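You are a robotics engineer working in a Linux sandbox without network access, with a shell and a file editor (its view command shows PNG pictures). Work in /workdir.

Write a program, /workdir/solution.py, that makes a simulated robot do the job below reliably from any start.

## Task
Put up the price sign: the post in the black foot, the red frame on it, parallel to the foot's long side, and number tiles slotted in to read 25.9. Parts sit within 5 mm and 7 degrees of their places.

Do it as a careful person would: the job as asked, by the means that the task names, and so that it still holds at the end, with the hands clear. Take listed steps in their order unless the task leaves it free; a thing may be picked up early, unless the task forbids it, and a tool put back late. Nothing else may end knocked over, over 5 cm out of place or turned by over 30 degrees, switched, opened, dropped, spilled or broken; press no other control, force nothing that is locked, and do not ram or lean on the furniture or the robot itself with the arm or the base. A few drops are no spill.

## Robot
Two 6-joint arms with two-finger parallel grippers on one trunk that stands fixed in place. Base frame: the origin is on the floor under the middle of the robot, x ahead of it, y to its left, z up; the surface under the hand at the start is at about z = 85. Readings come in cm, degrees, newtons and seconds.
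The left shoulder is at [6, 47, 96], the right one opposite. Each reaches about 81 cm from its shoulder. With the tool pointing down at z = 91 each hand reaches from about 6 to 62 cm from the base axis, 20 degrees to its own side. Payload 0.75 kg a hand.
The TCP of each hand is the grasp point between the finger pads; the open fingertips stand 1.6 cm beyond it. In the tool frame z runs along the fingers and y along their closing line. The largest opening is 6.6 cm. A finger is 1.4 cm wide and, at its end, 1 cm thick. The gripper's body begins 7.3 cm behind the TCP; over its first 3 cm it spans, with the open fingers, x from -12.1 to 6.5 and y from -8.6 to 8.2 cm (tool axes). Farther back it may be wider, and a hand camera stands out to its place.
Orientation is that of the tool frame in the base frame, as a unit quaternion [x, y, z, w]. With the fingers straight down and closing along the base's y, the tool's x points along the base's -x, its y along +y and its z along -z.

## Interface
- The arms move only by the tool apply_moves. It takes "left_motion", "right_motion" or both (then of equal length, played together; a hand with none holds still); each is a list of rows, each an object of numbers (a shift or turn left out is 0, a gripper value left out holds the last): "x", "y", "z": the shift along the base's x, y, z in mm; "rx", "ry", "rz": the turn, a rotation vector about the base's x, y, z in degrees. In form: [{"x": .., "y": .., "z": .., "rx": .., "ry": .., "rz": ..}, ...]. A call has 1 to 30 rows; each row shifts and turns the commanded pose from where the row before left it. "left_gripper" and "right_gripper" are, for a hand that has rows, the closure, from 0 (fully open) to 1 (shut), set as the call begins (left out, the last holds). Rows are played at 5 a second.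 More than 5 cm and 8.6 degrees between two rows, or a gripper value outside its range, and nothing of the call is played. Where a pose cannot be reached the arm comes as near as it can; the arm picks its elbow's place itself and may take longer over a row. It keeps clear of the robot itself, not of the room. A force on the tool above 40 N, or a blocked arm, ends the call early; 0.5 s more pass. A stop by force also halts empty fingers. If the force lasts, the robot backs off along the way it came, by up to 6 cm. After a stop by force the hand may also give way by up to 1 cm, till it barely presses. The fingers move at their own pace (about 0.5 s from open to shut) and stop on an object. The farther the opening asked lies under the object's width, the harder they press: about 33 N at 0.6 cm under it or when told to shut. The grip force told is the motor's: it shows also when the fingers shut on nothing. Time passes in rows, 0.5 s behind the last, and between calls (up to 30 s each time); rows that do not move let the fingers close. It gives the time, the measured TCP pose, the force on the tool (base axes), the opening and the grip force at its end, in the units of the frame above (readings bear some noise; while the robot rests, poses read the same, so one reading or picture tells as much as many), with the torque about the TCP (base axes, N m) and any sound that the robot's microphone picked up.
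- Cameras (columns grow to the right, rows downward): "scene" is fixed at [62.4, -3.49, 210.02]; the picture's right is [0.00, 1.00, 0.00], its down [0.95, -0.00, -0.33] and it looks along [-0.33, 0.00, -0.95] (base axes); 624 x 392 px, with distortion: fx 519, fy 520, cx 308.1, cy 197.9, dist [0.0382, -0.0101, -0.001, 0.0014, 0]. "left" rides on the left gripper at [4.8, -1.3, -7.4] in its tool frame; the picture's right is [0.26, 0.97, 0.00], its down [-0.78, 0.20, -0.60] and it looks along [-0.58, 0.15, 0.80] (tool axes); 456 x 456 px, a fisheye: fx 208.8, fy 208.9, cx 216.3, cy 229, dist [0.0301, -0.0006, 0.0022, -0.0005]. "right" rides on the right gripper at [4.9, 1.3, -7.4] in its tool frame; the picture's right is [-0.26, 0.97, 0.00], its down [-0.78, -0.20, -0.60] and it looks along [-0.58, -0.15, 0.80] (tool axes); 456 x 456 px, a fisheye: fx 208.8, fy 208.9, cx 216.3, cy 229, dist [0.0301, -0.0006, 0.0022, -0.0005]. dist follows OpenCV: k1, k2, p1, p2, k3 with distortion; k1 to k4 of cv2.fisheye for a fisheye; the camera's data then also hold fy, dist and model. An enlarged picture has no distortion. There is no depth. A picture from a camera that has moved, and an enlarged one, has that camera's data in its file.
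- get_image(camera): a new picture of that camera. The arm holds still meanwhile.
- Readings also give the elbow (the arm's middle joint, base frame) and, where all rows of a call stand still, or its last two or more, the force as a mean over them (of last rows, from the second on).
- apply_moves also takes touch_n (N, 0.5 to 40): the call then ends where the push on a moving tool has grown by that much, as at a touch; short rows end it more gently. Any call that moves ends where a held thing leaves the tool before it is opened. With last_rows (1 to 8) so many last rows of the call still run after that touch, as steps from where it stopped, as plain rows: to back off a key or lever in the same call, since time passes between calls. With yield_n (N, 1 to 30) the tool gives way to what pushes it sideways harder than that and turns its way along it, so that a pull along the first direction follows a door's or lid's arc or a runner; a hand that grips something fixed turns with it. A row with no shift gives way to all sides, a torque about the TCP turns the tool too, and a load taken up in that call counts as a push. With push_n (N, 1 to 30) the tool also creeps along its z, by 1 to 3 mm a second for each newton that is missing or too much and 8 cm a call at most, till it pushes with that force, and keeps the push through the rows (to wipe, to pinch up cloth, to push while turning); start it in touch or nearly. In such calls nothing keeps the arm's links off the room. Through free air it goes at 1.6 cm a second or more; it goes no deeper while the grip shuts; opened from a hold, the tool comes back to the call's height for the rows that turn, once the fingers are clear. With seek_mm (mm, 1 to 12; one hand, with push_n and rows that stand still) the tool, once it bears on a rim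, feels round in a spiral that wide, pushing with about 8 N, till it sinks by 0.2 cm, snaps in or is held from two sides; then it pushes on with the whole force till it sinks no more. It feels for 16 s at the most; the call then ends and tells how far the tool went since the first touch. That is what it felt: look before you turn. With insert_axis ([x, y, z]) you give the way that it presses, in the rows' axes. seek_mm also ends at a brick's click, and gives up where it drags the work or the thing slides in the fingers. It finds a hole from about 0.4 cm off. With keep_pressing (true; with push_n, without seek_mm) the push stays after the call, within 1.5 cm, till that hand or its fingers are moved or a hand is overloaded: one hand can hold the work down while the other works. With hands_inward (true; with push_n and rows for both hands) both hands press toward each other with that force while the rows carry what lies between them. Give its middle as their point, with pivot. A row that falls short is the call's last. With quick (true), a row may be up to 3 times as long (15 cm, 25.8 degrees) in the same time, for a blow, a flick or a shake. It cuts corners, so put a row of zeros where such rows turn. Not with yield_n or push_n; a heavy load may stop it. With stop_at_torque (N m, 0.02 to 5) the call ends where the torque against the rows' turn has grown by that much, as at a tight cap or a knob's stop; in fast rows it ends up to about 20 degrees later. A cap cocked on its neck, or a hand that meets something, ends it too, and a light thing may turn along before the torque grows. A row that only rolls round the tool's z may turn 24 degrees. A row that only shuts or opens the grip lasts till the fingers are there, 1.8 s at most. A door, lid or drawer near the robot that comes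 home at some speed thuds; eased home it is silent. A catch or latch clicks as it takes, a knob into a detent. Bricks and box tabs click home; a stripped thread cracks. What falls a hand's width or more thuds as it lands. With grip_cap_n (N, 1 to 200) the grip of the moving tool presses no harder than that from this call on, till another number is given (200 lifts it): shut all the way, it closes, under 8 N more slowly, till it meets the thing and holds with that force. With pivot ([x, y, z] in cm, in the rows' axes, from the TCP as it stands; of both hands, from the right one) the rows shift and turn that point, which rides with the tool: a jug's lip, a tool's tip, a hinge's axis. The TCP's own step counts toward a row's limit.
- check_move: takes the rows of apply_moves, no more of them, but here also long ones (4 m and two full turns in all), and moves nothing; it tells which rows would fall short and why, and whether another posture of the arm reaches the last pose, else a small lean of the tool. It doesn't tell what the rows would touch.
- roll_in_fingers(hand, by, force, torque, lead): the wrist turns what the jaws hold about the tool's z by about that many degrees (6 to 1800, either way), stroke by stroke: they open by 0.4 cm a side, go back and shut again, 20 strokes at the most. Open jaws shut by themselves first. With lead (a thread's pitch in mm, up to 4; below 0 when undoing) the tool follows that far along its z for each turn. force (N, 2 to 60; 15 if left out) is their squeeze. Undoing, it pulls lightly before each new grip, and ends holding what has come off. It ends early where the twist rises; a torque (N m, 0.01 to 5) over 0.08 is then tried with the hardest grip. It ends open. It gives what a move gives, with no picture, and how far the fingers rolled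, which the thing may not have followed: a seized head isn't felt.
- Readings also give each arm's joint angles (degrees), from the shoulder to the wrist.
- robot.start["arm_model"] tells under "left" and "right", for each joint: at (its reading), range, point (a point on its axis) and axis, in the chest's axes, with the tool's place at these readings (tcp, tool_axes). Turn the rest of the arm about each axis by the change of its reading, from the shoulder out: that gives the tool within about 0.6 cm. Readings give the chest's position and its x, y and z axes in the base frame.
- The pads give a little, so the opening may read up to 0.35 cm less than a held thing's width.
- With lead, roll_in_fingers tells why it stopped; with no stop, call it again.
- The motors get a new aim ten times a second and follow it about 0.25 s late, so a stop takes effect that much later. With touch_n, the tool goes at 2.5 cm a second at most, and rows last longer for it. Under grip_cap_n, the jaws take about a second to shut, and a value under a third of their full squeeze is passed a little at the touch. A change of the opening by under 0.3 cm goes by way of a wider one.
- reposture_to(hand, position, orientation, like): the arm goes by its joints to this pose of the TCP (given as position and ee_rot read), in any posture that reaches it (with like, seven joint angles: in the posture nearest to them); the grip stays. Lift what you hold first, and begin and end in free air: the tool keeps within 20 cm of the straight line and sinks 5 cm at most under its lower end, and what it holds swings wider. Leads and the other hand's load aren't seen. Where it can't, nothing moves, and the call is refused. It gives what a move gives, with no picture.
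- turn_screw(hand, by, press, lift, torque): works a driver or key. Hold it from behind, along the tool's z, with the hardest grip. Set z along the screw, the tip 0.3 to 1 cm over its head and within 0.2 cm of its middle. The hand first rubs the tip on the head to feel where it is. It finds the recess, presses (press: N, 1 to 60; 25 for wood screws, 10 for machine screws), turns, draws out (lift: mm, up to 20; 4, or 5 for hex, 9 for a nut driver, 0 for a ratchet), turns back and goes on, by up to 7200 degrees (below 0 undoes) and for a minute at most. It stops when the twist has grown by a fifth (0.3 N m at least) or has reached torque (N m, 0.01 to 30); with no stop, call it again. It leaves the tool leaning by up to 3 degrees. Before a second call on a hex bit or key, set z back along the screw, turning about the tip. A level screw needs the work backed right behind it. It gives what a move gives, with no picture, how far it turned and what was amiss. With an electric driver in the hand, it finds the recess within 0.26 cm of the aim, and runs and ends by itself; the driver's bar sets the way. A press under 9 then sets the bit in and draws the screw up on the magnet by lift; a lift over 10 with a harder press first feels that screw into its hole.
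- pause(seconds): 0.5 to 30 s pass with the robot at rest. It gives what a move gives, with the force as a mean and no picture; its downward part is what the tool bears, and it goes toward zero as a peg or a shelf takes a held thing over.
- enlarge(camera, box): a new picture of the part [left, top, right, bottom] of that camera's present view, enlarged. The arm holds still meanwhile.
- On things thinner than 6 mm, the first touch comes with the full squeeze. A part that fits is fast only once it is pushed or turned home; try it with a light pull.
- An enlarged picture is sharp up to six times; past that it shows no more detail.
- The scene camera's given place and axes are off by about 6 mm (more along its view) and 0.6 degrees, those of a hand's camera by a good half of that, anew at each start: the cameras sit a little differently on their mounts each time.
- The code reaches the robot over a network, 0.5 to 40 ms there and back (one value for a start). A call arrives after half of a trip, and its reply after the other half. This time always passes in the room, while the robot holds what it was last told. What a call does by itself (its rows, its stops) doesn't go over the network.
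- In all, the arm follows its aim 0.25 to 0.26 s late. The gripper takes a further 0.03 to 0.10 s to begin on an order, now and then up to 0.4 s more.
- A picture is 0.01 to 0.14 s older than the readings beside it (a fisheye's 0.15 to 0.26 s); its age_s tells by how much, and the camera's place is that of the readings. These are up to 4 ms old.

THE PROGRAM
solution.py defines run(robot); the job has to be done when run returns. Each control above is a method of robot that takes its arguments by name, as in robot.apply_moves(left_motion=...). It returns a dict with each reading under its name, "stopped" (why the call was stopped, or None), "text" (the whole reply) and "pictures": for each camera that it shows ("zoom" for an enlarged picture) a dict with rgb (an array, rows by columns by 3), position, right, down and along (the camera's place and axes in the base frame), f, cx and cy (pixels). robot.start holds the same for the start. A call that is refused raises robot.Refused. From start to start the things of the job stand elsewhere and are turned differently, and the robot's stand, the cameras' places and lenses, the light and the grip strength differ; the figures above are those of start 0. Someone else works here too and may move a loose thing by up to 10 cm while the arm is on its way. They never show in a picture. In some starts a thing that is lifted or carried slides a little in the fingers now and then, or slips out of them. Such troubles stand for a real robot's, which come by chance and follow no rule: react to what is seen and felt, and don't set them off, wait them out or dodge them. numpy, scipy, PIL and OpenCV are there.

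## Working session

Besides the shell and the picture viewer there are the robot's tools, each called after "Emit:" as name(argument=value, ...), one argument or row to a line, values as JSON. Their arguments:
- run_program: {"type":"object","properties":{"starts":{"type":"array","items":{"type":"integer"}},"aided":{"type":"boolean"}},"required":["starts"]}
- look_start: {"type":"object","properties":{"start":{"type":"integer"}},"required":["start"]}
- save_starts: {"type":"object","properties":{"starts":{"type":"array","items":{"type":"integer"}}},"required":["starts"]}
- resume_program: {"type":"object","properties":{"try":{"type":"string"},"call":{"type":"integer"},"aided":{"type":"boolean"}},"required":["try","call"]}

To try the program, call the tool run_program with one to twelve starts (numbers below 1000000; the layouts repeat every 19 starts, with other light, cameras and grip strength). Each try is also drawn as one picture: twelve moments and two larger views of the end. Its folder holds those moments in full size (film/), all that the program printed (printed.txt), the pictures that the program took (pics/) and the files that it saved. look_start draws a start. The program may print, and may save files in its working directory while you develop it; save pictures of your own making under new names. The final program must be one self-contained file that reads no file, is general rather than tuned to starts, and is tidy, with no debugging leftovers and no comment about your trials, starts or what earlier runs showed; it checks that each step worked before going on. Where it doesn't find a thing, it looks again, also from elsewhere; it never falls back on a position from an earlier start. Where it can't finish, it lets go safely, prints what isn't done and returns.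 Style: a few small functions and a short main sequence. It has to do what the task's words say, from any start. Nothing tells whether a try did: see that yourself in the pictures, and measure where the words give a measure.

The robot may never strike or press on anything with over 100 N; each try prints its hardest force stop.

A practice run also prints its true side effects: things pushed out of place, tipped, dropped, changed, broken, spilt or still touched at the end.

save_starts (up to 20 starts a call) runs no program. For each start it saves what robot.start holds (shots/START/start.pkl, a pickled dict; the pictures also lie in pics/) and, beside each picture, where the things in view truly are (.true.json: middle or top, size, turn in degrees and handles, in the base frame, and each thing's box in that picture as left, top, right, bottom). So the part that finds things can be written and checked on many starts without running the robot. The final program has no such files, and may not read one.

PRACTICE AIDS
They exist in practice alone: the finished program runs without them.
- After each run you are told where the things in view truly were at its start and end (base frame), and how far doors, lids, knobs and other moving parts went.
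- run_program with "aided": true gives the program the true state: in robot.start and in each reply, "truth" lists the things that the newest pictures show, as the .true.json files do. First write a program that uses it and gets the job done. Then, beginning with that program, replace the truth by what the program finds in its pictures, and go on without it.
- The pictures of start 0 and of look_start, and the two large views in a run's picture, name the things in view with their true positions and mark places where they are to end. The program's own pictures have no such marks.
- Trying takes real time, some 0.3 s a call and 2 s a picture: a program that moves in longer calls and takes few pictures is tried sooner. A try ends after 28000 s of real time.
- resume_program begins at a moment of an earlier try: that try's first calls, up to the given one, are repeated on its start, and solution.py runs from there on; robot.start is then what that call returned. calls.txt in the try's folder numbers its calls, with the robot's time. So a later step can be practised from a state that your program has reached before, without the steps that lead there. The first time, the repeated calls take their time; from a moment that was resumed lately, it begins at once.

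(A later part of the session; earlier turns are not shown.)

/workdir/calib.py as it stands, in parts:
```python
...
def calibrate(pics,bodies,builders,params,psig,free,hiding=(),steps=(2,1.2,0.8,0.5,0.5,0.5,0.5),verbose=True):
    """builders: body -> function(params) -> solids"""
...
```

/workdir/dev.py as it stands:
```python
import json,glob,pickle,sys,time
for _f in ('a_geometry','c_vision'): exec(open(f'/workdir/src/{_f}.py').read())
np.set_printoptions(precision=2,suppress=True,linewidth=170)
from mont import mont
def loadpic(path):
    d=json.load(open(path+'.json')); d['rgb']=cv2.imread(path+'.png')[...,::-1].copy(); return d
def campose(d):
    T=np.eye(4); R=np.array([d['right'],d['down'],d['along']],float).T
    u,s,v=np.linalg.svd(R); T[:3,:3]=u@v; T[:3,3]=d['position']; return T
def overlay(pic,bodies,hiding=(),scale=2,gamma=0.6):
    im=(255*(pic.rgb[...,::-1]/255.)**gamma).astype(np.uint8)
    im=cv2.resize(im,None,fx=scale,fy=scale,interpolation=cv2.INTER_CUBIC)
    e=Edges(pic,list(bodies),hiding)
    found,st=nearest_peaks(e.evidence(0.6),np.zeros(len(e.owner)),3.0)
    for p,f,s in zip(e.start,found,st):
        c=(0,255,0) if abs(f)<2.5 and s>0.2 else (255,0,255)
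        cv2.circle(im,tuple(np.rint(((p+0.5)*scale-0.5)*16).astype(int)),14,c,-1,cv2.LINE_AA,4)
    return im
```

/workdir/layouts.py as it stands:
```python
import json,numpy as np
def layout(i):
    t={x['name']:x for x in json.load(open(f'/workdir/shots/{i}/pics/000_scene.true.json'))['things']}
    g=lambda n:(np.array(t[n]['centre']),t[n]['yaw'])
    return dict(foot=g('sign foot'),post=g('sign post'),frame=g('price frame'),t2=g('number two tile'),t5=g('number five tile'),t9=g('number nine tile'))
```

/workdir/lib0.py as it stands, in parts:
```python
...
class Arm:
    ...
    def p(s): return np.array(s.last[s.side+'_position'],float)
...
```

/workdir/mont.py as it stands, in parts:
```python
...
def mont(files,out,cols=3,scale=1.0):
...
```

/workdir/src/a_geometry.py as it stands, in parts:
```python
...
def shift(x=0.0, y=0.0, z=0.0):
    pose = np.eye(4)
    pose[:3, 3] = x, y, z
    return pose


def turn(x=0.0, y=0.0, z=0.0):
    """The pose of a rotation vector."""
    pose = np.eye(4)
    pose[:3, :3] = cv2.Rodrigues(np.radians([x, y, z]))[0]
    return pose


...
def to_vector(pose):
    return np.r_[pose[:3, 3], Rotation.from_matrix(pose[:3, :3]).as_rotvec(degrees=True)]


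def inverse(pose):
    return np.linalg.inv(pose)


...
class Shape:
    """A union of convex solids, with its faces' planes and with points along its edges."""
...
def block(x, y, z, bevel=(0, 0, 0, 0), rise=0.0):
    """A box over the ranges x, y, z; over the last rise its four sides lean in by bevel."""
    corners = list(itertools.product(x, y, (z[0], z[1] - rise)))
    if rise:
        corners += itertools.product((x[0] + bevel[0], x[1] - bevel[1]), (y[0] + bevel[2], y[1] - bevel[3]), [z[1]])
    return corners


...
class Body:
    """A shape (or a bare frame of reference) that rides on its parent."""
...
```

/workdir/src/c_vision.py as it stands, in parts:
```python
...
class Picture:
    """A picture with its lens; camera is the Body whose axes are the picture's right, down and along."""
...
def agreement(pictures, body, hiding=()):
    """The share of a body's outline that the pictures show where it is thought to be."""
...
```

```bash
cd /workdir && cat explore1.py explore2.py explore3.py explore4.py explore5.py feas.py kin.py; ls runs/002_start0/pics runs/004_start0/pics runs/005_start0/pics runs/007_start0/pics | grep png | tr '\n' ' '; cat shots/0/pics/000_scene.true.json | head -c 3500
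```

```text
def run(robot):
    print(robot.start['truth'] if 'truth' in robot.start else None)
    L=Arm(robot,'left'); R=Arm(robot,'right')
    L.goto([25,45,115],rot_down(0))
    print(L.last['text'])
    print(L.last.keys(), list(L.last.get('pictures',{}).keys()))
    R.goto([25,-50,115],rot_down(0))
    r=robot.get_image(camera='scene')
    print(r['text'])
    print(r['truth'])
    for b in ([180,210,300,300],[290,215,380,295],[370,215,450,310]):
        r=robot.enlarge(camera='scene',box=b)
        print({k:(v if k!='rgb' else v.shape) for k,v in r['pictures']['zoom'].items()})
    # frame from both sides
    R.goto([36,0,108],rot_down(0))
    robot.get_image(camera='right')
    R.goto([36,10,100],rot_down(90))
    robot.get_image(camera='right')
    r=robot.enlarge(camera='right',box=[100,50,356,306])
    print({k:(v if k!='rgb' else v.shape) for k,v in r['pictures']['zoom'].items()})
    R.goto([33,2.4,108],rot_down(0))
    R.goto([33,2.4,96],rot_down(0))
    robot.get_image(camera='right')
    r=robot.enlarge(camera='right',box=[100,50,356,306])
    R.goto([33,2.4,108],rot_down(0))
    R.goto([30,-22,108],rot_down(18))
    robot.get_image(camera='right')
    R.goto([26,-24,100],rot_down(18))
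    robot.get_image(camera='right')
    r=robot.enlarge(camera='right',box=[100,50,356,306])
    R.goto([25,-50,115],rot_down(0))
    L.goto([36,29,100],rot_down(-90))
    robot.get_image(camera='left')
    r=robot.enlarge(camera='left',box=[100,50,356,306])
    L.goto([36,19,100],rot_down(-90))
    robot.get_image(camera='left')
    r=robot.enlarge(camera='left',box=[100,50,356,306])
    L.goto([36,24,100],rot_down(-90))
    robot.get_image(camera='left')
    r=robot.enlarge(camera='left',box=[100,50,356,306])
def run(robot):
    L=Arm(robot,'left'); R=Arm(robot,'right')
    L.goto([28,40,112],tool(0))
    R.goto([28,-20,112],tool(0))
    R.goto([28,-10,108],tool(90,30))
    f=np.array([36.3,19,88.8])
    R.view(f,90,60,24,11)
    snap(robot,'right',f+[5,0,2],4); snap(robot,'right',f+[-3,0,2],4)
    R.goto([28,-20,110],tool(90,30))
    R.goto([28,-35,110],tool(20,0))
    L.view(f+[0,0,2],-90,-10,18,10)
    snap(robot,'left',f+[5,0,3],3.5); snap(robot,'left',f+[-1,0,3],3.5);snap(robot,'left',f+[-6,0,3],3.5)
    L.view(f+[0,0,2],-90,-35,18,10)
    snap(robot,'left',f+[5,0,3],3.5); snap(robot,'left',f+[-1,0,3],3.5);snap(robot,'left',f+[-6,0,3],3.5)
    L.view(f+[0,0,2],-90,40,18,10)
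    L.goto([28,25,108],tool(0,20))
    L.view(f+[-7,0,2],0,50,16,5)
    L.goto([30,19,100],tool(3,20),fix=1)
    snap(robot,'left',f+[-5,0,3],6)
    L.goto([30,19,92],tool(3,20),fix=1)
    robot.get_image(camera='left')
    L.grip(1)
    robot.get_image(camera='left')
    L.goto([30,19,106],tool(3,20))
    print(robot.pause(seconds=1)['text'])
    robot.get_image(camera='left')
    L.goto([30,12,108],Rx(-80)@tool(3,20))
    print(robot.get_image(camera='scene')['truth'])
    snap(robot,'scene',[36,9,108],12)
    R.goto([28,-20,110],tool(90,30))
    R.view([36,4,107],90,75,22,11)
    snap(robot,'right',[36,4,107],4)
def tr(robot,*names,cam='scene'):
    t=robot.get_image(camera=cam)['truth']
    out=[find(t,n) for n in names]
    for o in out: print('   truth',o and (o['name'],o['centre'],o['yaw'],o['tilt'],o['foot_top_z']))
    return out
def run(robot):
    L=Arm(robot,'left'); R=Arm(robot,'right')
    L.goto([28,40,112],tool(0))
    post=np.array([31.7,-12.1,91.1])
    R.goto([28,-15,108],tool(18,40))
    R.view(post,18,30,20,7)
    snap(robot,'right',post+[0,0,5],2.5);snap(robot,'right',post+[0,0,-4],2.5)
    R.goto(post+[0,0,9],tool(18,40),fix=1)
    snap(robot,'right',post,6)
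    R.goto(post+[0,0,4],tool(18,40),fix=1)
    robot.get_image(camera='right')
    R.grip(1)
    tr(robot,'sign post',cam='right')
    R.rel([0,0,3],step=0.5);R.show()
    tr(robot,'sign post',cam='right')
    R.rel([0,0,4]);R.show()
    snap(robot,'right',post+[0,0,3],4)
    R.goto([33.4,2.4,99.6],tool(90,40),fix=1)
    L.goto([28,30,110],tool(-70,30))
    L.view([33.4,2.4,90],-30,60,18,6)
    for k in range(3):
        p,f=tr(robot,'sign post','sign foot',cam='right')
        snap(robot,'right',[33.4,2.4,90],4)
        R.goto(R.p+[33.4-p['centre'][0],2.4-p['centre'][1],95-p['centre'][2]],tool(90,40),fix=1)
    snap(robot,'left',[33.4,2.4,90],4)
    for k in range(8):
        R.rel([0,0,-0.7],step=0.25);R.show()
        tr(robot,'sign post','sign foot',cam='right')
    snap(robot,'left',[33.4,2.4,90],4)
    R.rel([0,0,2.5],step=0.25);R.show()
    tr(robot,'sign post','sign foot',cam='right')
    R.rel([0,0,-2.0],step=0.25);R.show()
    R.rel([5,-5,0],[0,0,-45],step=1);R.show()
    tr(robot,'sign post','sign foot',cam='right')
    R.grip(0)
    R.rel([-4,-4,8])
    tr(robot,'sign post','sign foot')
def run(robot):
    rng=np.random.default_rng(0)
    log=[]
    for side,poses in (('right',[([38,-25,104],tool(90,40)),([36,-3,108],tool(80,45))]),('left',[([36,5,106],tool(-80,35))])):
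        A=Arm(robot,side)
        cp,cR=A.p.copy(),A.R.copy()
        def go(p,R,tag,settle=2):
            nonlocal cp,cR
            d=np.array(p)-cp; w=rv(R@cR.T)
            n=max(1,int(np.ceil(max(np.linalg.norm(d)/3,np.linalg.norm(w)/8))))
            row=dict(x=d[0]*10/n,y=d[1]*10/n,z=d[2]*10/n,rx=w[0]/n,ry=w[1]/n,rz=w[2]/n)
            row={k:float(v) for k,v in row.items()}
            r=A.call([row]*n+[{'x':0.0}]*settle)
            cp,cR=np.array(p,float),R
            log.append(dict(side=side,tag=tag,cp=cp,cR=cR,p=A.p,R=A.R,q=r[side+'_joint angles'],F=A.F,M=r[side+'_moment'],mF=r.get(side+'_mean force'),t=r['t'],stopped=r['stopped']))
        if side=='left':
            pass
        for p,R in poses:
            p=np.array(p,float)
            go(p,R,'big',0); go(p,R,'wait',0); go(p,R,'wait',4)
            for k in range(25):
                s=[0.2,0.5,1.2][k%3]
                go(p+rng.normal(size=3)*s,Rot.from_rotvec(rng.normal(size=3)*s*2,degrees=True).as_matrix()@R,'rand')
            go(p,R,'back')
            for k in range(10): go(p-[0,0,0.2*k],R,'down',0)
            for k in range(10): go(p-[0,0,2-0.3*k],R,'up',0)
            for k in range(8): go(p+[0.2*k,0,1],R,'x',0)
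        if side=='right': go([30,-35,112],tool(30,20),'big')
    pickle.dump(log,open('log.pkl','wb'))
def run(robot):
    L=Arm(robot,'left'); R=Arm(robot,'right')
    L.goto([28,35,112],tool(0))
    R.goto([36,-8,104],tool(0,0),fix=1)
    robot.get_image(camera='right')
    robot.enlarge(camera='right',box=[120,110,320,310])
    robot.enlarge(camera='right',box=[110,160,190,240])
    robot.enlarge(camera='right',box=[250,130,330,210])
    tgt=np.array([36,-8,107.])
    L.view(tgt,-90,80,30,9)
    snap(robot,'left',tgt-[0,0,3],4)
    for h,t in ((90,0),(45,0),(-45,0),(135,0)):
        R.goto([36,-8,104],tool(h,t),fix=1)
        snap(robot,'left',tgt+[0,0,2],12)
        snap(robot,'left',tgt-[0,0,2],5)
    R.goto([36,-8,104],tool(90,0),fix=1)
    R.grip(1)
    snap(robot,'left',tgt+[0,0,2],12)
    snap(robot,'left',tgt-[0,0,2],5)
    robot.get_image(camera='right')
    robot.enlarge(camera='right',box=[120,110,320,310])
    R.goto([36,-8,106],tool(0,45),fix=1)
    snap(robot,'left',tgt+[-3,0,5],17)
    pickle.dump(R.last,open('last.pkl','wb'))
from lib0 import *
from layouts import layout
import warnings; warnings.filterwarnings('ignore')
def cost(side,p,R):
    d,q=ik(side,p,R)
    if q[4]>120 or q[4]<10 or abs(q[3])>170 or q[1]>66: return 99
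    return d
def best_tile(L,fp,fy,which):
    c,y=L[which[0]]; b=(99,)
    for h,thmax,dz,dx in ((180,50,3.0,1.0),(0,50,3.0,-1.0),(90,60,2.0,0),(-90,60,2.0,0)):
        for th in range(0,thmax+1,5):
            g=np.array([dx,0,dz])
            a=max(cost('right',c+Rz(y)@g+[0,0,z],tool(y+h,th)) for z in (0,8))
            s=np.r_[fp[:2],103.3+3.3]+Rz(fy)@(g+[which[1],0,0])
            a=max(a,cost('right',s,tool(fy+h,th)))
            if a<b[0]: b=(round(a,1),h,th)
    return b
def best_frame(L,fp,fy,flip=0):
    c,y=L['frame']; y+=flip; b=(99,)
    for side in ('left','right'):
      for gx in (-7.5,-6,-0.8,3.7,8):
        for h in (0,180):
          out=(h==0 and gx<-5) or (h==180 and gx>5)
          for th in range(0,(60 if out else 40)+1,5):
            g=np.array([gx,0,3.0])
            a=max(cost(side,c+Rz(y)@g+[0,0,z],tool(y+h,th)) for z in (0,6))
            a=max(a,cost(side,np.r_[fp[:2],97.7+3.85]+Rz(fy)@g,tool(fy+h,th)))
            if a<b[0]: b=(round(a,1),side[0],gx,h,th)
    return b
if __name__=='__main__':
  for i in range(19):
    L=layout(i); fp,fy=L['foot']
    for f in (fy,fy+180):
        print(i,'%4d'%((f+180)%360-180),'frame',*best_frame(L,fp,f),'| flipped',*best_frame(L,fp,f,180),'| tiles',*[' '.join(map(str,best_tile(L,fp,f,w)))+' ;' for w in (('t2',-3.1),('t5',1.3),('t9',6.3))])
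import numpy as np
from scipy.spatial.transform import Rotation as Rot
def Rz(a): return Rot.from_euler('z',a,degrees=True).as_matrix()
def Ry(a): return Rot.from_euler('y',a,degrees=True).as_matrix()
def Rx(a): return Rot.from_euler('x',a,degrees=True).as_matrix()
def fk_model(m,q):
    R=np.eye(3);t=np.zeros(3)
    for j in range(7):
        a=np.array(m['axis'][j]); 
        if not a.any(): continue
        r=Rot.from_rotvec(a/np.linalg.norm(a)*np.radians(q[j]-m['at'][j])).as_matrix(); p=np.array(m['point'][j])
        t=t+R@(p-r@p); R=R@r
    return R@np.array(m['tcp'])+t+[0,0,96], R@np.array(m['tool_axes']).T
if __name__=='__main__':
    import pickle
    for i in (0,3,11):
        s=pickle.load(open(f'shots/{i}/start.pkl','rb'))
        for side in ('left','right'):
            m=s['arm_model'][side]
            p,R=fk_model(m,[0]*7); print(side,p.round(2),R.round(3).tolist())
            p,R=fk_model(m,m['at']); print('   ',p,s[side+'_position'],Rot.from_matrix(R).as_quat().round(3),s[side+'_ee_rot'])
            for j in (0,1,3,4,5,6):
                q=[0]*7;q[j]=10
                p2,R2=fk_model(m,q); p,R=fk_model(m,[0]*7)
                print('      ',j,Rot.from_matrix(R2@R.T).as_rotvec(degrees=True).round(2),(p2-p).round(2))
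000_left.png 000_right.png 000_scene.png 004_scene.png 005_zoom.png 006_zoom.png 007_zoom.png 009_right.png 012_right.png 013_zoom.png 016_right.png 017_zoom.png 021_right.png 023_right.png 024_zoom.png 028_left.png 029_zoom.png 031_left.png 032_zoom.png 035_left.png 036_zoom.png 000_left.png 000_right.png 000_scene.png 006_right.png 007_zoom.png 008_right.png 009_zoom.png 010_right.png 011_zoom.png 016_left.png 017_zoom.png 018_left.png 019_zoom.png 020_left.png 021_zoom.png 022_left.png 023_zoom.png 025_left.png 026_zoom.png 027_left.png 028_zoom.png 029_left.png 030_zoom.png 031_left.png 032_zoom.png 035_left.png 036_zoom.png 039_left.png 040_zoom.png 044_left.png 045_zoom.png 048_left.png 050_left.png 054_left.png 056_scene.png 057_scene.png 058_zoom.png 061_right.png 062_zoom.png 063_right.png 064_zoom.png 000_left.png 000_right.png 000_scene.png 004_right.png 005_zoom.png 006_right.png 007_zoom.png 008_right.png 009_zoom.png 013_right.png 014_zoom.png 017_right.png 019_right.png 022_right.png 024_right.png 025_zoom.png 031_left.png 032_zoom.png 033_right.png 034_right.png 035_zoom.png 038_right.png 039_right.png 040_zoom.png 044_right.png 045_right.png 046_zoom.png 049_left.png 050_zoom.png 052_right.png 054_right.png 056_right.png 059_right.png 061_right.png 063_right.png 065_right.png 067_right.png 068_left.png 069_zoom.png 072_right.png 075_right.png 079_scene.png 000_left.png 000_right.png 000_scene.png 004_right.png 005_zoom.png 006_zoom.png 007_zoom.png 010_left.png 011_zoom.png 012_left.png 013_zoom.png 016_left.png 017_zoom.png 018_left.png 019_zoom.png 023_left.png 024_zoom.png 025_left.png 026_zoom.png 029_left.png 030_zoom.png 031_left.png 032_zoom.png 036_left.png 037_zoom.png 038_left.png 039_zoom.png 043_left.png 044_zoom.png 045_left.png 046_zoom.png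 047_right.png 048_zoom.png 052_left.png 053_zoom.png {"time_s": 0.0, "things": [{"name": "sign foot", "centre": [33.4, 2.4, 86.9], "size": [13.0, 10.0, 3.8], "yaw": 90.0, "tilt": 0, "foot_top_z": [85.0, 88.8], "box": [307, 234, 361, 275]}, {"name": "sign post", "centre": [31.7, -12.1, 91.1], "size": [1.6, 1.6, 11.0], "yaw": -72.0, "tilt": 0, "foot_top_z": [85.6, 96.6], "box": [268, 232, 278, 250]}, {"name": "price frame", "centre": [36.3, 19.0, 88.8], "size": [17.6, 2.4, 7.7], "yaw": 3.0, "tilt": 0, "foot_top_z": [85.0, 92.7], "box": [394, 227, 416, 304]}, {"name": "number two tile", "centre": [34.5, -30.1, 88.9], "size": [4.0, 0.4, 6.6], "yaw": -72.0, "tilt": 0, "foot_top_z": [85.6, 92.2], "box": [186, 250, 207, 261]}, {"name": "number five tile", "centre": [36.0, -16.6, 88.9], "size": [4.0, 0.4, 6.6], "yaw": -72.0, "tilt": 0, "foot_top_z": [85.6, 92.2], "box": [244, 256, 264, 267]}, {"name": "number nine tile", "centre": [39.8, -28.4, 88.9], "size": [4.0, 0.4, 6.6], "yaw": -72.0, "tilt": 0, "foot_top_z": [85.6, 92.2], "box": [192, 272, 213, 284]}, {"name": "number eight tile", "centre": [30.7, -18.3, 88.9], "size": [4.0, 0.4, 6.6], "yaw": -72.0, "tilt": 0, "foot_top_z": [85.6, 92.2], "box": [238, 233, 257, 246]}, {"name": "number one tile", "centre": [32.6, -24.2, 88.9], "size": [4.0, 0.4, 6.6], "yaw": -72.0, "tilt": 0, "foot_top_z": [85.6, 92.2], "box": [212, 241, 232, 254]}, {"name": "number four tile", "centre": [37.9, -22.5, 88.9], "size": [4.0, 0.4, 6.6], "yaw": -72.0, "tilt": 0, "foot_top_z": [85.6, 92.2], "box": [219, 264, 239, 275]}, {"name": "tile holder", "centre": [34.7, -21.5, 86.2], "size": [23.6, 9.2, 2.4], "yaw": -72.0, "tilt": 0, "foot_top_z": [85.0, 87.4], "box": [184, 229, 288, 293]}, {"name": "power switch", "centre": [52.7, 20.5, 90.0], "handles":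 [[52.7, 20.4, 90.4]], "moves": "turns", "axis": [1.0, 0.0, 0.0], "pivot": [52.7, 20.5, 89.8], "now": 10.0, "shut_open": [-10.0, 10.0], "box": [411, 331, 425, 340]}, {"name": "clear key", "centre": [57.5, 18.0, 89.9], "handles": [[57.5, 18.0, 90.2]], "moves": "slides", "axis": [0.0, 0.0, -1.0], "now": -0.0, "shut_open": [0.0, 0.3], "box": [400, 353, 416, 363]}, {"name": "print key", "centre": [57.5, 23.0, 89.9], "handles": [[57.5, 23.0, 90.2]], "moves": "slides", "axis": [0.0, 0.0, -1.0], "now": -0.0, "shut_open": [0.0, 0.3], "box": [422, 353, 439, 363]}, {"name": "price station", "centre": [66.5, 11.5, 95.7], "size": [30.0, 33.0, 21.5], "yaw": -90.0, "tilt": 0, "foot_top_z": [85.0, 106.5], "box": [310, 323, 449, 396]}, {"name": "left bench drawer", "centre": [42.2, -21.2, 69.1], "handles": [[22.3, -21.2, 73.0]], "moves": "slides", "axis": [-1.0, 0.0, 0.0], "now": 0.0, "shut_open": [0.0, 38.0]}, {"name": "right-foot cream plush mule", "centre": [67.0, -17.6, 88.8], "size": [11.0, 27.3, 7.5], "yaw": -87.0, "tilt": 0, "foot_top_z": [85.0, 92.5], "box": [221, 339, 271, 396]}]}
```

View /workdir/start0/pics/000_scene.png

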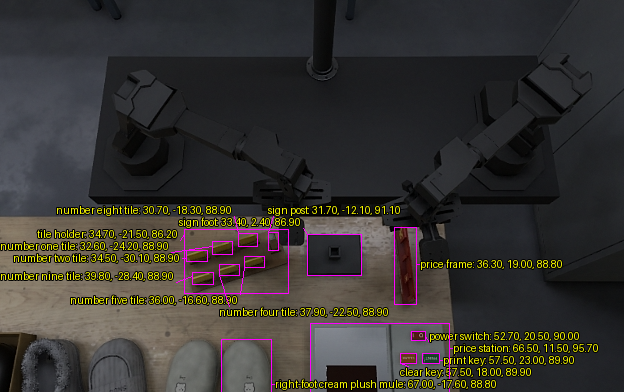

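```bash
cd /workdir && cat mont.py; D=runs/004_start0/pics; python3 mont.py tmp/a.png 3 1.0 $D/007_zoom.png $D/009_zoom.png $D/011_zoom.png $D/019_zoom.png $D/021_zoom.png $D/023_zoom.png $D/028_zoom.png $D/040_zoom.png $D/064_zoom.png; python3 -c "
from layouts import *
for i in range(19):
    L=layout(i); print(i,{k:(tuple(v[0][:2]),v[1]) for k,v in L.items() if k in ('foot','frame','post','t2','t5')})
" | sed 's/np.float64//g'
```

```text
import sys,cv2,numpy as np
def mont(files,out,cols=3,scale=1.0):
    ims=[cv2.imread(f) if isinstance(f,str) else f for f in files]
    if scale!=1: ims=[cv2.resize(i,None,fx=scale,fy=scale,interpolation=cv2.INTER_CUBIC) for i in ims]
    h=max(i.shape[0] for i in ims); w=max(i.shape[1] for i in ims)
    rows=(len(ims)+cols-1)//cols
    M=np.zeros((rows*h,cols*w,3),np.uint8)
    for k,i in enumerate(ims):
        y,x=k//cols*h,k%cols*w
        M[y:y+i.shape[0],x:x+i.shape[1]]=i
        if isinstance(files[k],str): cv2.putText(M,files[k].split('/')[-1][:-4],(x+3,y+14),0,0.45,(0,255,255),1)
    cv2.imwrite(out,M)
if __name__=='__main__':
    mont(sys.argv[4:],sys.argv[1],int(sys.argv[2]),float(sys.argv[3]))
0 {'foot': (((33.4), (2.4)), 90.0), 'post': (((31.7), (-12.1)), -72.0), 'frame': (((36.3), (19.0)), 3.0), 't2': (((34.5), (-30.1)), -72.0), 't5': (((36.0), (-16.6)), -72.0)}
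1 {'foot': (((39.3), (-0.8)), 47.0), 'post': (((31.0), (-16.5)), -85.0), 'frame': (((39.1), (18.7)), -80.0), 't2': (((29.6), (-34.7)), -85.0), 't5': (((34.2), (-21.9)), -85.0)}
2 {'foot': (((38.8), (0.5)), 86.0), 'post': (((36.9), (-15.0)), -82.0), 'frame': (((39.4), (22.1)), -47.0), 't2': (((36.7), (-33.2)), -82.0), 't5': (((40.5), (-20.1)), -82.0)}
3 {'foot': (((35.0), (-7.7)), -164.0), 'post': (((43.8), (-26.6)), -101.0), 'frame': (((39.9), (7.6)), 28.0), 't2': (((37.5), (-43.7)), -101.0), 't5': (((45.4), (-32.7)), -101.0)}
4 {'foot': (((36.1), (0.0)), -17.0), 'post': (((30.7), (-15.5)), -63.0), 'frame': (((36.2), (19.2)), 19.0), 't2': (((36.3), (-32.8)), -63.0), 't5': (((35.7), (-19.3)), -63.0)}
5 {'foot': (((31.7), (-2.5)), 173.0), 'post': (((38.5), (-19.3)), -86.0), 'frame': (((43.1), (3.1)), -91.0), 't2': (((37.1), (-37.5)), -86.0), 't5': (((41.7), (-24.7)), -86.0)}
6 {'foot': (((38.5), (7.9)), 69.0), 'post': (((33.9), (-8.9)), -57.0), 'frame': (((36.8), (26.4)), 149.0), 't2': (((41.4), (-25.4)), -57.0), 't5': (((39.3), (-12.0)), -57.0)}
7 {'foot': (((31.6), (3.8)), -27.0), 'post': (((39.9), (-17.6)), -97.0), 'frame': (((44.6), (-1.8)), -102.0), 't2': (((34.9), (-35.1)), -97.0), 't5': (((42.0), (-23.5)), -97.0)}
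8 {'foot': (((45.5), (5.8)), 84.0), 'post': (((40.4), (-9.1)), -87.0), 'frame': (((49.4), (21.9)), 168.0), 't2': (((38.4), (-27.3)), -87.0), 't5': (((43.4), (-14.6)), -87.0)}
9 {'foot': (((31.6), (8.2)), -79.0), 'post': (((35.0), (-10.7)), -68.0), 'frame': (((44.5), (3.3)), -102.0), 't2': (((39.3), (-28.4)), -68.0), 't5': (((39.8), (-14.8)), -68.0)}
10 {'foot': (((37.7), (1.8)), 145.0), 'post': (((33.2), (-13.4)), -85.0), 'frame': (((37.5), (21.2)), 4.0), 't2': (((32.0), (-31.5)), -85.0), 't5': (((36.4), (-18.7)), -85.0)}
11 {'foot': (((45.9), (-7.1)), 97.0), 'post': (((51.8), (-23.2)), -106.0), 'frame': (((47.0), (13.7)), 149.0), 't2': (((44.0), (-39.7)), -106.0), 't5': (((52.9), (-29.4)), -106.0)}
12 {'foot': (((41.6), (-8.3)), -101.0), 'post': (((54.0), (-26.1)), -96.0), 'frame': (((45.9), (6.0)), -179.0), 't2': (((49.5), (-43.8)), -96.0), 't5': (((56.3), (-32.0)), -96.0)}
13 {'foot': (((38.1), (4.7)), 170.0), 'post': (((35.8), (-6.5)), -78.0), 'frame': (((36.6), (22.1)), -45.0), 't2': (((36.9), (-24.6)), -78.0), 't5': (((39.7), (-11.3)), -78.0)}
14 {'foot': (((49.1), (10.0)), 154.0), 'post': (((47.4), (-5.3)), -105.0), 'frame': (((37.6), (11.6)), 86.0), 't2': (((39.9), (-21.9)), -105.0), 't5': (((48.6), (-11.4)), -105.0)}
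15 {'foot': (((43.4), (0.4)), 164.0), 'post': (((41.4), (-12.3)), -82.0), 'frame': (((46.0), (18.9)), -122.0), 't2': (((41.1), (-30.5)), -82.0), 't5': (((44.9), (-17.5)), -82.0)}
16 {'foot': (((49.9), (0.4)), 33.0), 'post': (((48.8), (-17.3)), -98.0), 'frame': (((48.9), (20.1)), 24.0), 't2': (((43.4), (-34.7)), -98.0), 't5': (((50.8), (-23.3)), -98.0)}
17 {'foot': (((37.8), (0.6)), -6.0), 'post': (((44.9), (-12.6)), -103.0), 'frame': (((37.1), (14.8)), -177.0), 't2': (((38.2), (-29.5)), -103.0), 't5': (((46.4), (-18.7)), -103.0)}
18 {'foot': (((37.0), (1.0)), -178.0), 'post': (((37.4), (-13.1)), -83.0), 'frame': (((38.7), (25.2)), -162.0), 't2': (((37.0), (-31.3)), -83.0), 't5': (((40.9), (-18.2)), -83.0)}
```

View /workdir/tmp/a.png

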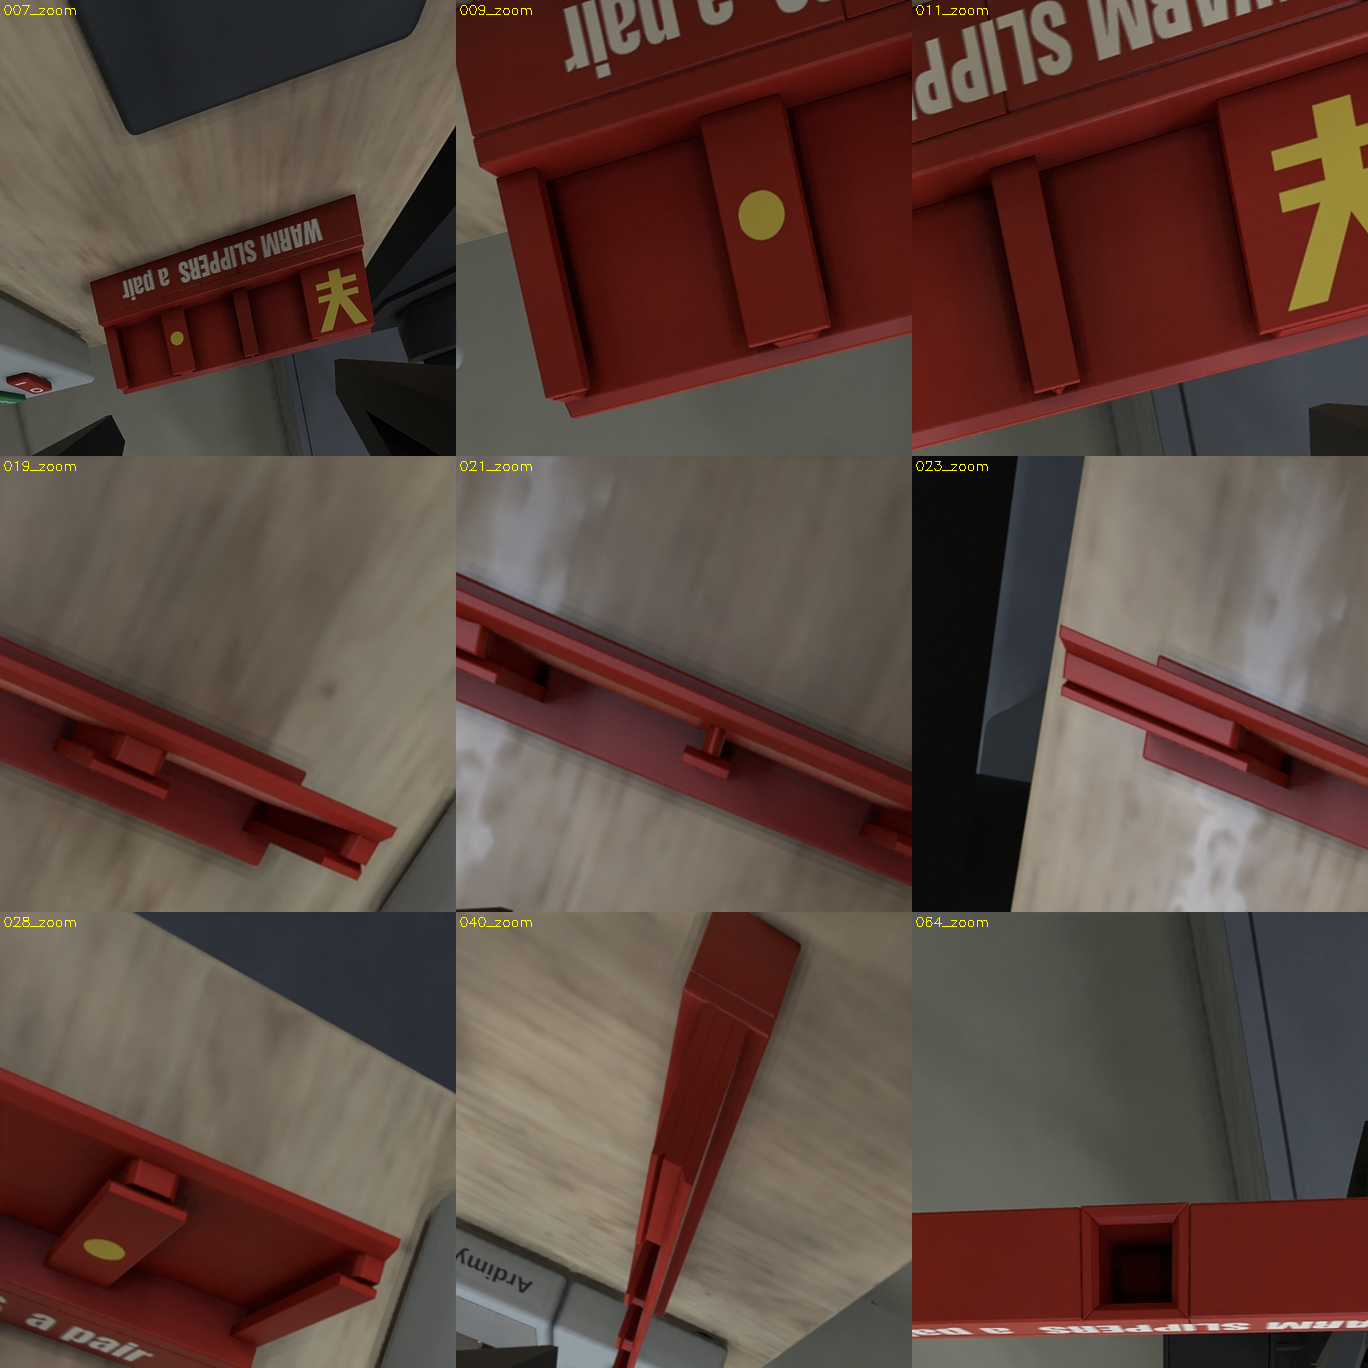

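```bash
cd /workdir && cat > cal_frame.py <<'EOF'
from calib import *
P=dict(L=8.8,by=1.2,bh=2.8,gb=0.28,bb=0.55,H=7.7,bcy=0.18,bcz=0.35,gf=-0.28,lf=-0.53,lh=7.3,lcy=0.15,lcz=0.3,rh=7.3,rc=0.12,rz=0.3,
       r0=-5.4,r1=-1.1,r2=-0.8,r3=3.4,r4=4.2,r5=8.45,l0=-5.05,l1=-1.45,l2=-0.5,l3=3.0,l4=4.6,l5=8.05)
def frame(p):
    L=p['L']; s=[block((-L,L),(-p['by'],p['by']),(0,p['bh'])),block((-L,L),(p['gb'],p['bb']),(p['bh'],p['H']),(0,0,p['bcy'],0),p['bcz'])]
    r=[-L]+[p['r%d'%k] for k in range(6)]+[L]; l=[-L]+[p['l%d'%k] for k in range(6)]+[L]
    for k in range(4):
        s.append(block(r[2*k:2*k+2],(p['gf'],p['gb']),(p['bh'],p['rh']),(p['rc']*(k>0),p['rc']*(k<3),0,0),p['rz']))
        s.append(block(l[2*k:2*k+2],(p['lf'],p['gf']),(p['bh'],p['lh']),(0,0,0,p['lcy']),p['lcz']))
    return s
RED=(1,-1,0)
fr=Body('frame',Shape(frame(P),RED),None,shift(36.3,19,85)@turn(z=3))
D='runs/004_start0/pics/'
groups=[['007','009','011'],['026','028','030','032'],['036'],['040'],['045'],['017','019','021','023']]
pics=[];free={};ims=[]
for g in groups:
    ds=[loadpic(D+n+'_zoom') for n in g]
    hand=Body('h',None,None,campose(ds[0])@shift(z=10)); ps=[Picture(d,Body('c',None,hand,inverse(hand.pose)@campose(d))) for d in ds]
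    if g[0]=='017': hand.pose=hand.pose@prev
    t=time.time(); fit(ps[:1],[fr],{hand:[1,1,1,3,3,3]});fit(ps[:1],[fr],{hand:[.5,.5,.5,1,1,1]}); fit(ps,[fr],{hand:[.2,.2,.3,1,1,1]})
    c=inverse(campose(ds[0])@shift(z=10))@hand.pose
    if g[0]=='026': prev=c
    print(g,to_vector(c),[round(agreement([p],fr),2) for p in ps],time.time()-t)
    pics+=ps; free[hand]=[.3,.3,.3,1,1,1]
for n in ('007',):
    d=loadpic('runs/002_start0/pics/'+n+'_zoom'); hand=Body('h',None,None,campose(d)@shift(z=120)); p=Picture(d,Body('c',None,hand,shift(z=-120)))
    fit([p],[fr],{hand:[1,1,1,.5,.5,3]}); pics.append(p); free[hand]=[.3,.3,1,.5,.5,1]; print(agreement([p],fr))
calibrate(pics,[fr],{fr:frame},P,{'*':0.05,'L':0.01,'H':0.01,'by':0.01,'lcy':0.01,'lcz':0.02,'gf':0.01,'gb':0.01,'rc':0.01},free,steps=(4,3,3,2,2,1.2,1.2,0.8,0.8,0.5,0.5,0.5))
mont([overlay(pics[k],[fr],scale=1.4) for k in (1,2,4,11,12,13)],'tmp/a.png',3)
EOF
python3 cal_frame.py
```

```text
['007', '009', '011'] [-0.68  0.08  0.46  3.02  2.99 -1.4 ] [np.float64(0.63), np.float64(0.91), np.float64(0.78)] 1.3004157543182373
['026', '028', '030', '032'] [ 0.47  0.12 -0.52  0.97  3.86 -7.51] [np.float64(0.94), np.float64(0.58), np.float64(0.41), np.float64(0.48)] 1.0915002822875977
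['036'] [ 0.2   0.69 -0.05  3.98  4.56 -7.28] [np.float64(0.95)] 0.42461323738098145
['040'] [ 0.54  0.71 -0.18  0.28  6.77 -6.32] [np.float64(0.89)] 1.027632236480713
['045'] [ 0.33  0.27 -0.01  0.96  6.21 -6.37] [np.float64(0.94)] 1.0001463890075684
['017', '019', '021', '023'] [ 0.28 -0.18 -0.91  0.42  5.12 -8.22] [np.float64(0.82), np.float64(0.42), np.float64(0.43), np.float64(0.54)] 1.1598873138427734
0.4967741935483871
step 4 n 8434 inl 0.30 rms 2.00
step 3 n 8248 inl 0.34 rms 1.54
step 3 n 8248 inl 0.35 rms 1.51
step 2 n 8285 inl 0.43 rms 1.02
step 2 n 8239 inl 0.43 rms 1.02
step 1.2 n 8249 inl 0.51 rms 0.66
step 1.2 n 9761 inl 0.53 rms 0.61
step 0.8 n 9793 inl 0.61 rms 0.47
step 0.8 n 9776 inl 0.61 rms 0.47
step 0.5 n 9704 inl 0.67 rms 0.30
step 0.5 n 9790 inl 0.67 rms 0.30
step 0.5 n 9782 inl 0.67 rms 0.30
L=8.815(0.008), by=1.189(0.002), bh=2.898(0.009), gb=0.287(0.003), bb=0.506(0.004), H=7.678(0.008), bcy=0.218(0.003), bcz=0.299(0.003), gf=-0.305(0.004), lf=-0.463(0.003), lh=7.406(0.009), lcy=0.154(0.003), lcz=0.305(0.017), rh=7.348(0.010), rc=0.119(0.006), rz=0.313(0.021), r0=-5.351(0.009), r1=-1.063(0.009), r2=-0.860(0.009), r3=3.374(0.011), r4=4.170(0.012), r5=8.466(0.013), l0=-5.036(0.007), l1=-1.493(0.006), l2=-0.560(0.006), l3=2.910(0.006), l4=4.576(0.006), l5=7.993(0.008)
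```

View /workdir/tmp/a.png

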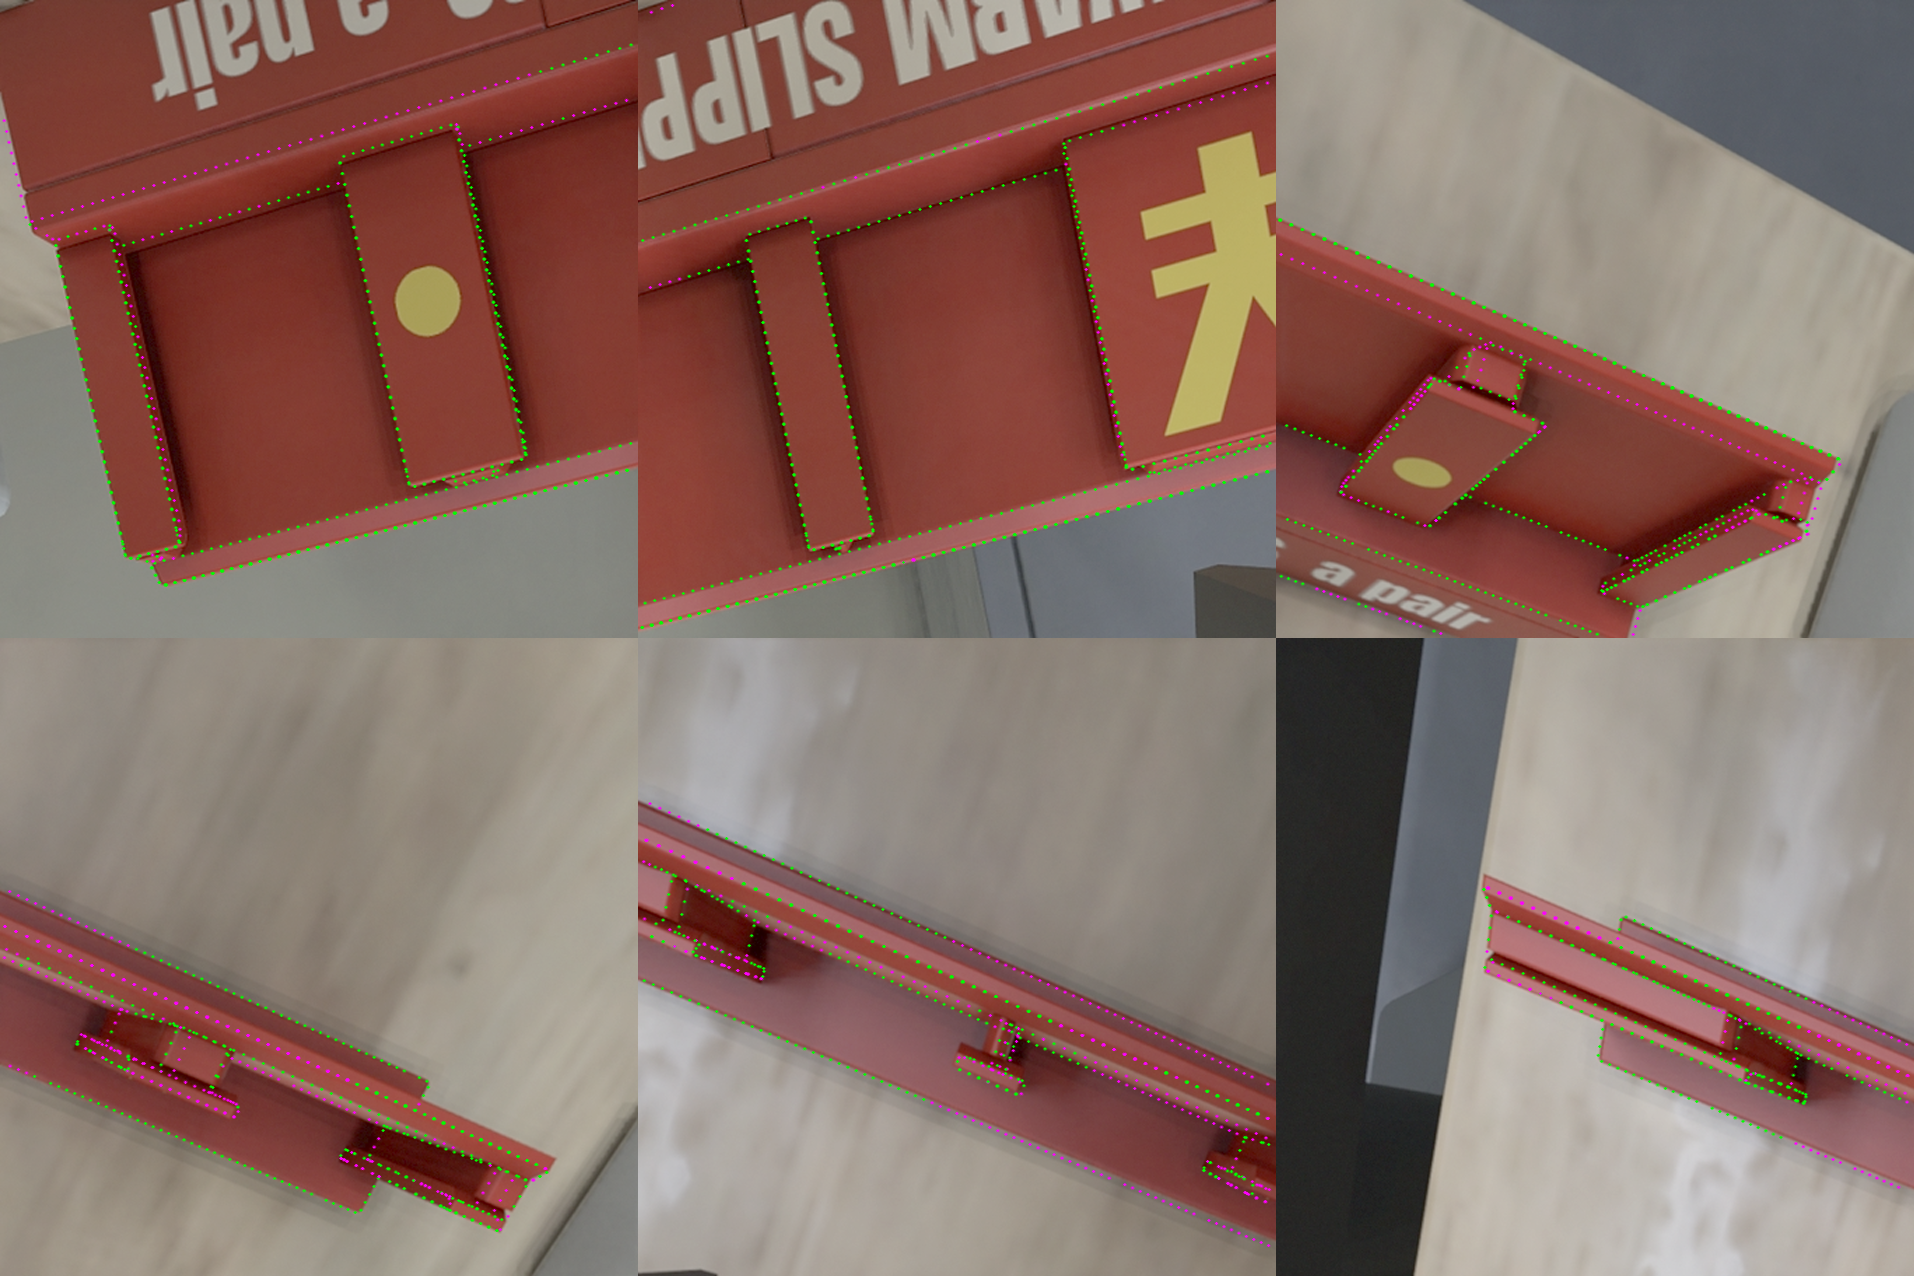

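```bash
cd /workdir && D=runs/005_start0/pics; E=runs/002_start0/pics; python3 mont.py tmp/a.png 4 1.0 $D/005_zoom.png $D/007_zoom.png $D/009_zoom.png $D/014_zoom.png $D/025_zoom.png $D/032_zoom.png $D/050_zoom.png $D/040_zoom.png $E/017_zoom.png $E/024_zoom.png $E/021_right.png $E/016_right.png; python3 mont.py tmp/b.png 2 1.0 $E/005_zoom.png $E/006_zoom.png
```

```text
(no output)
```

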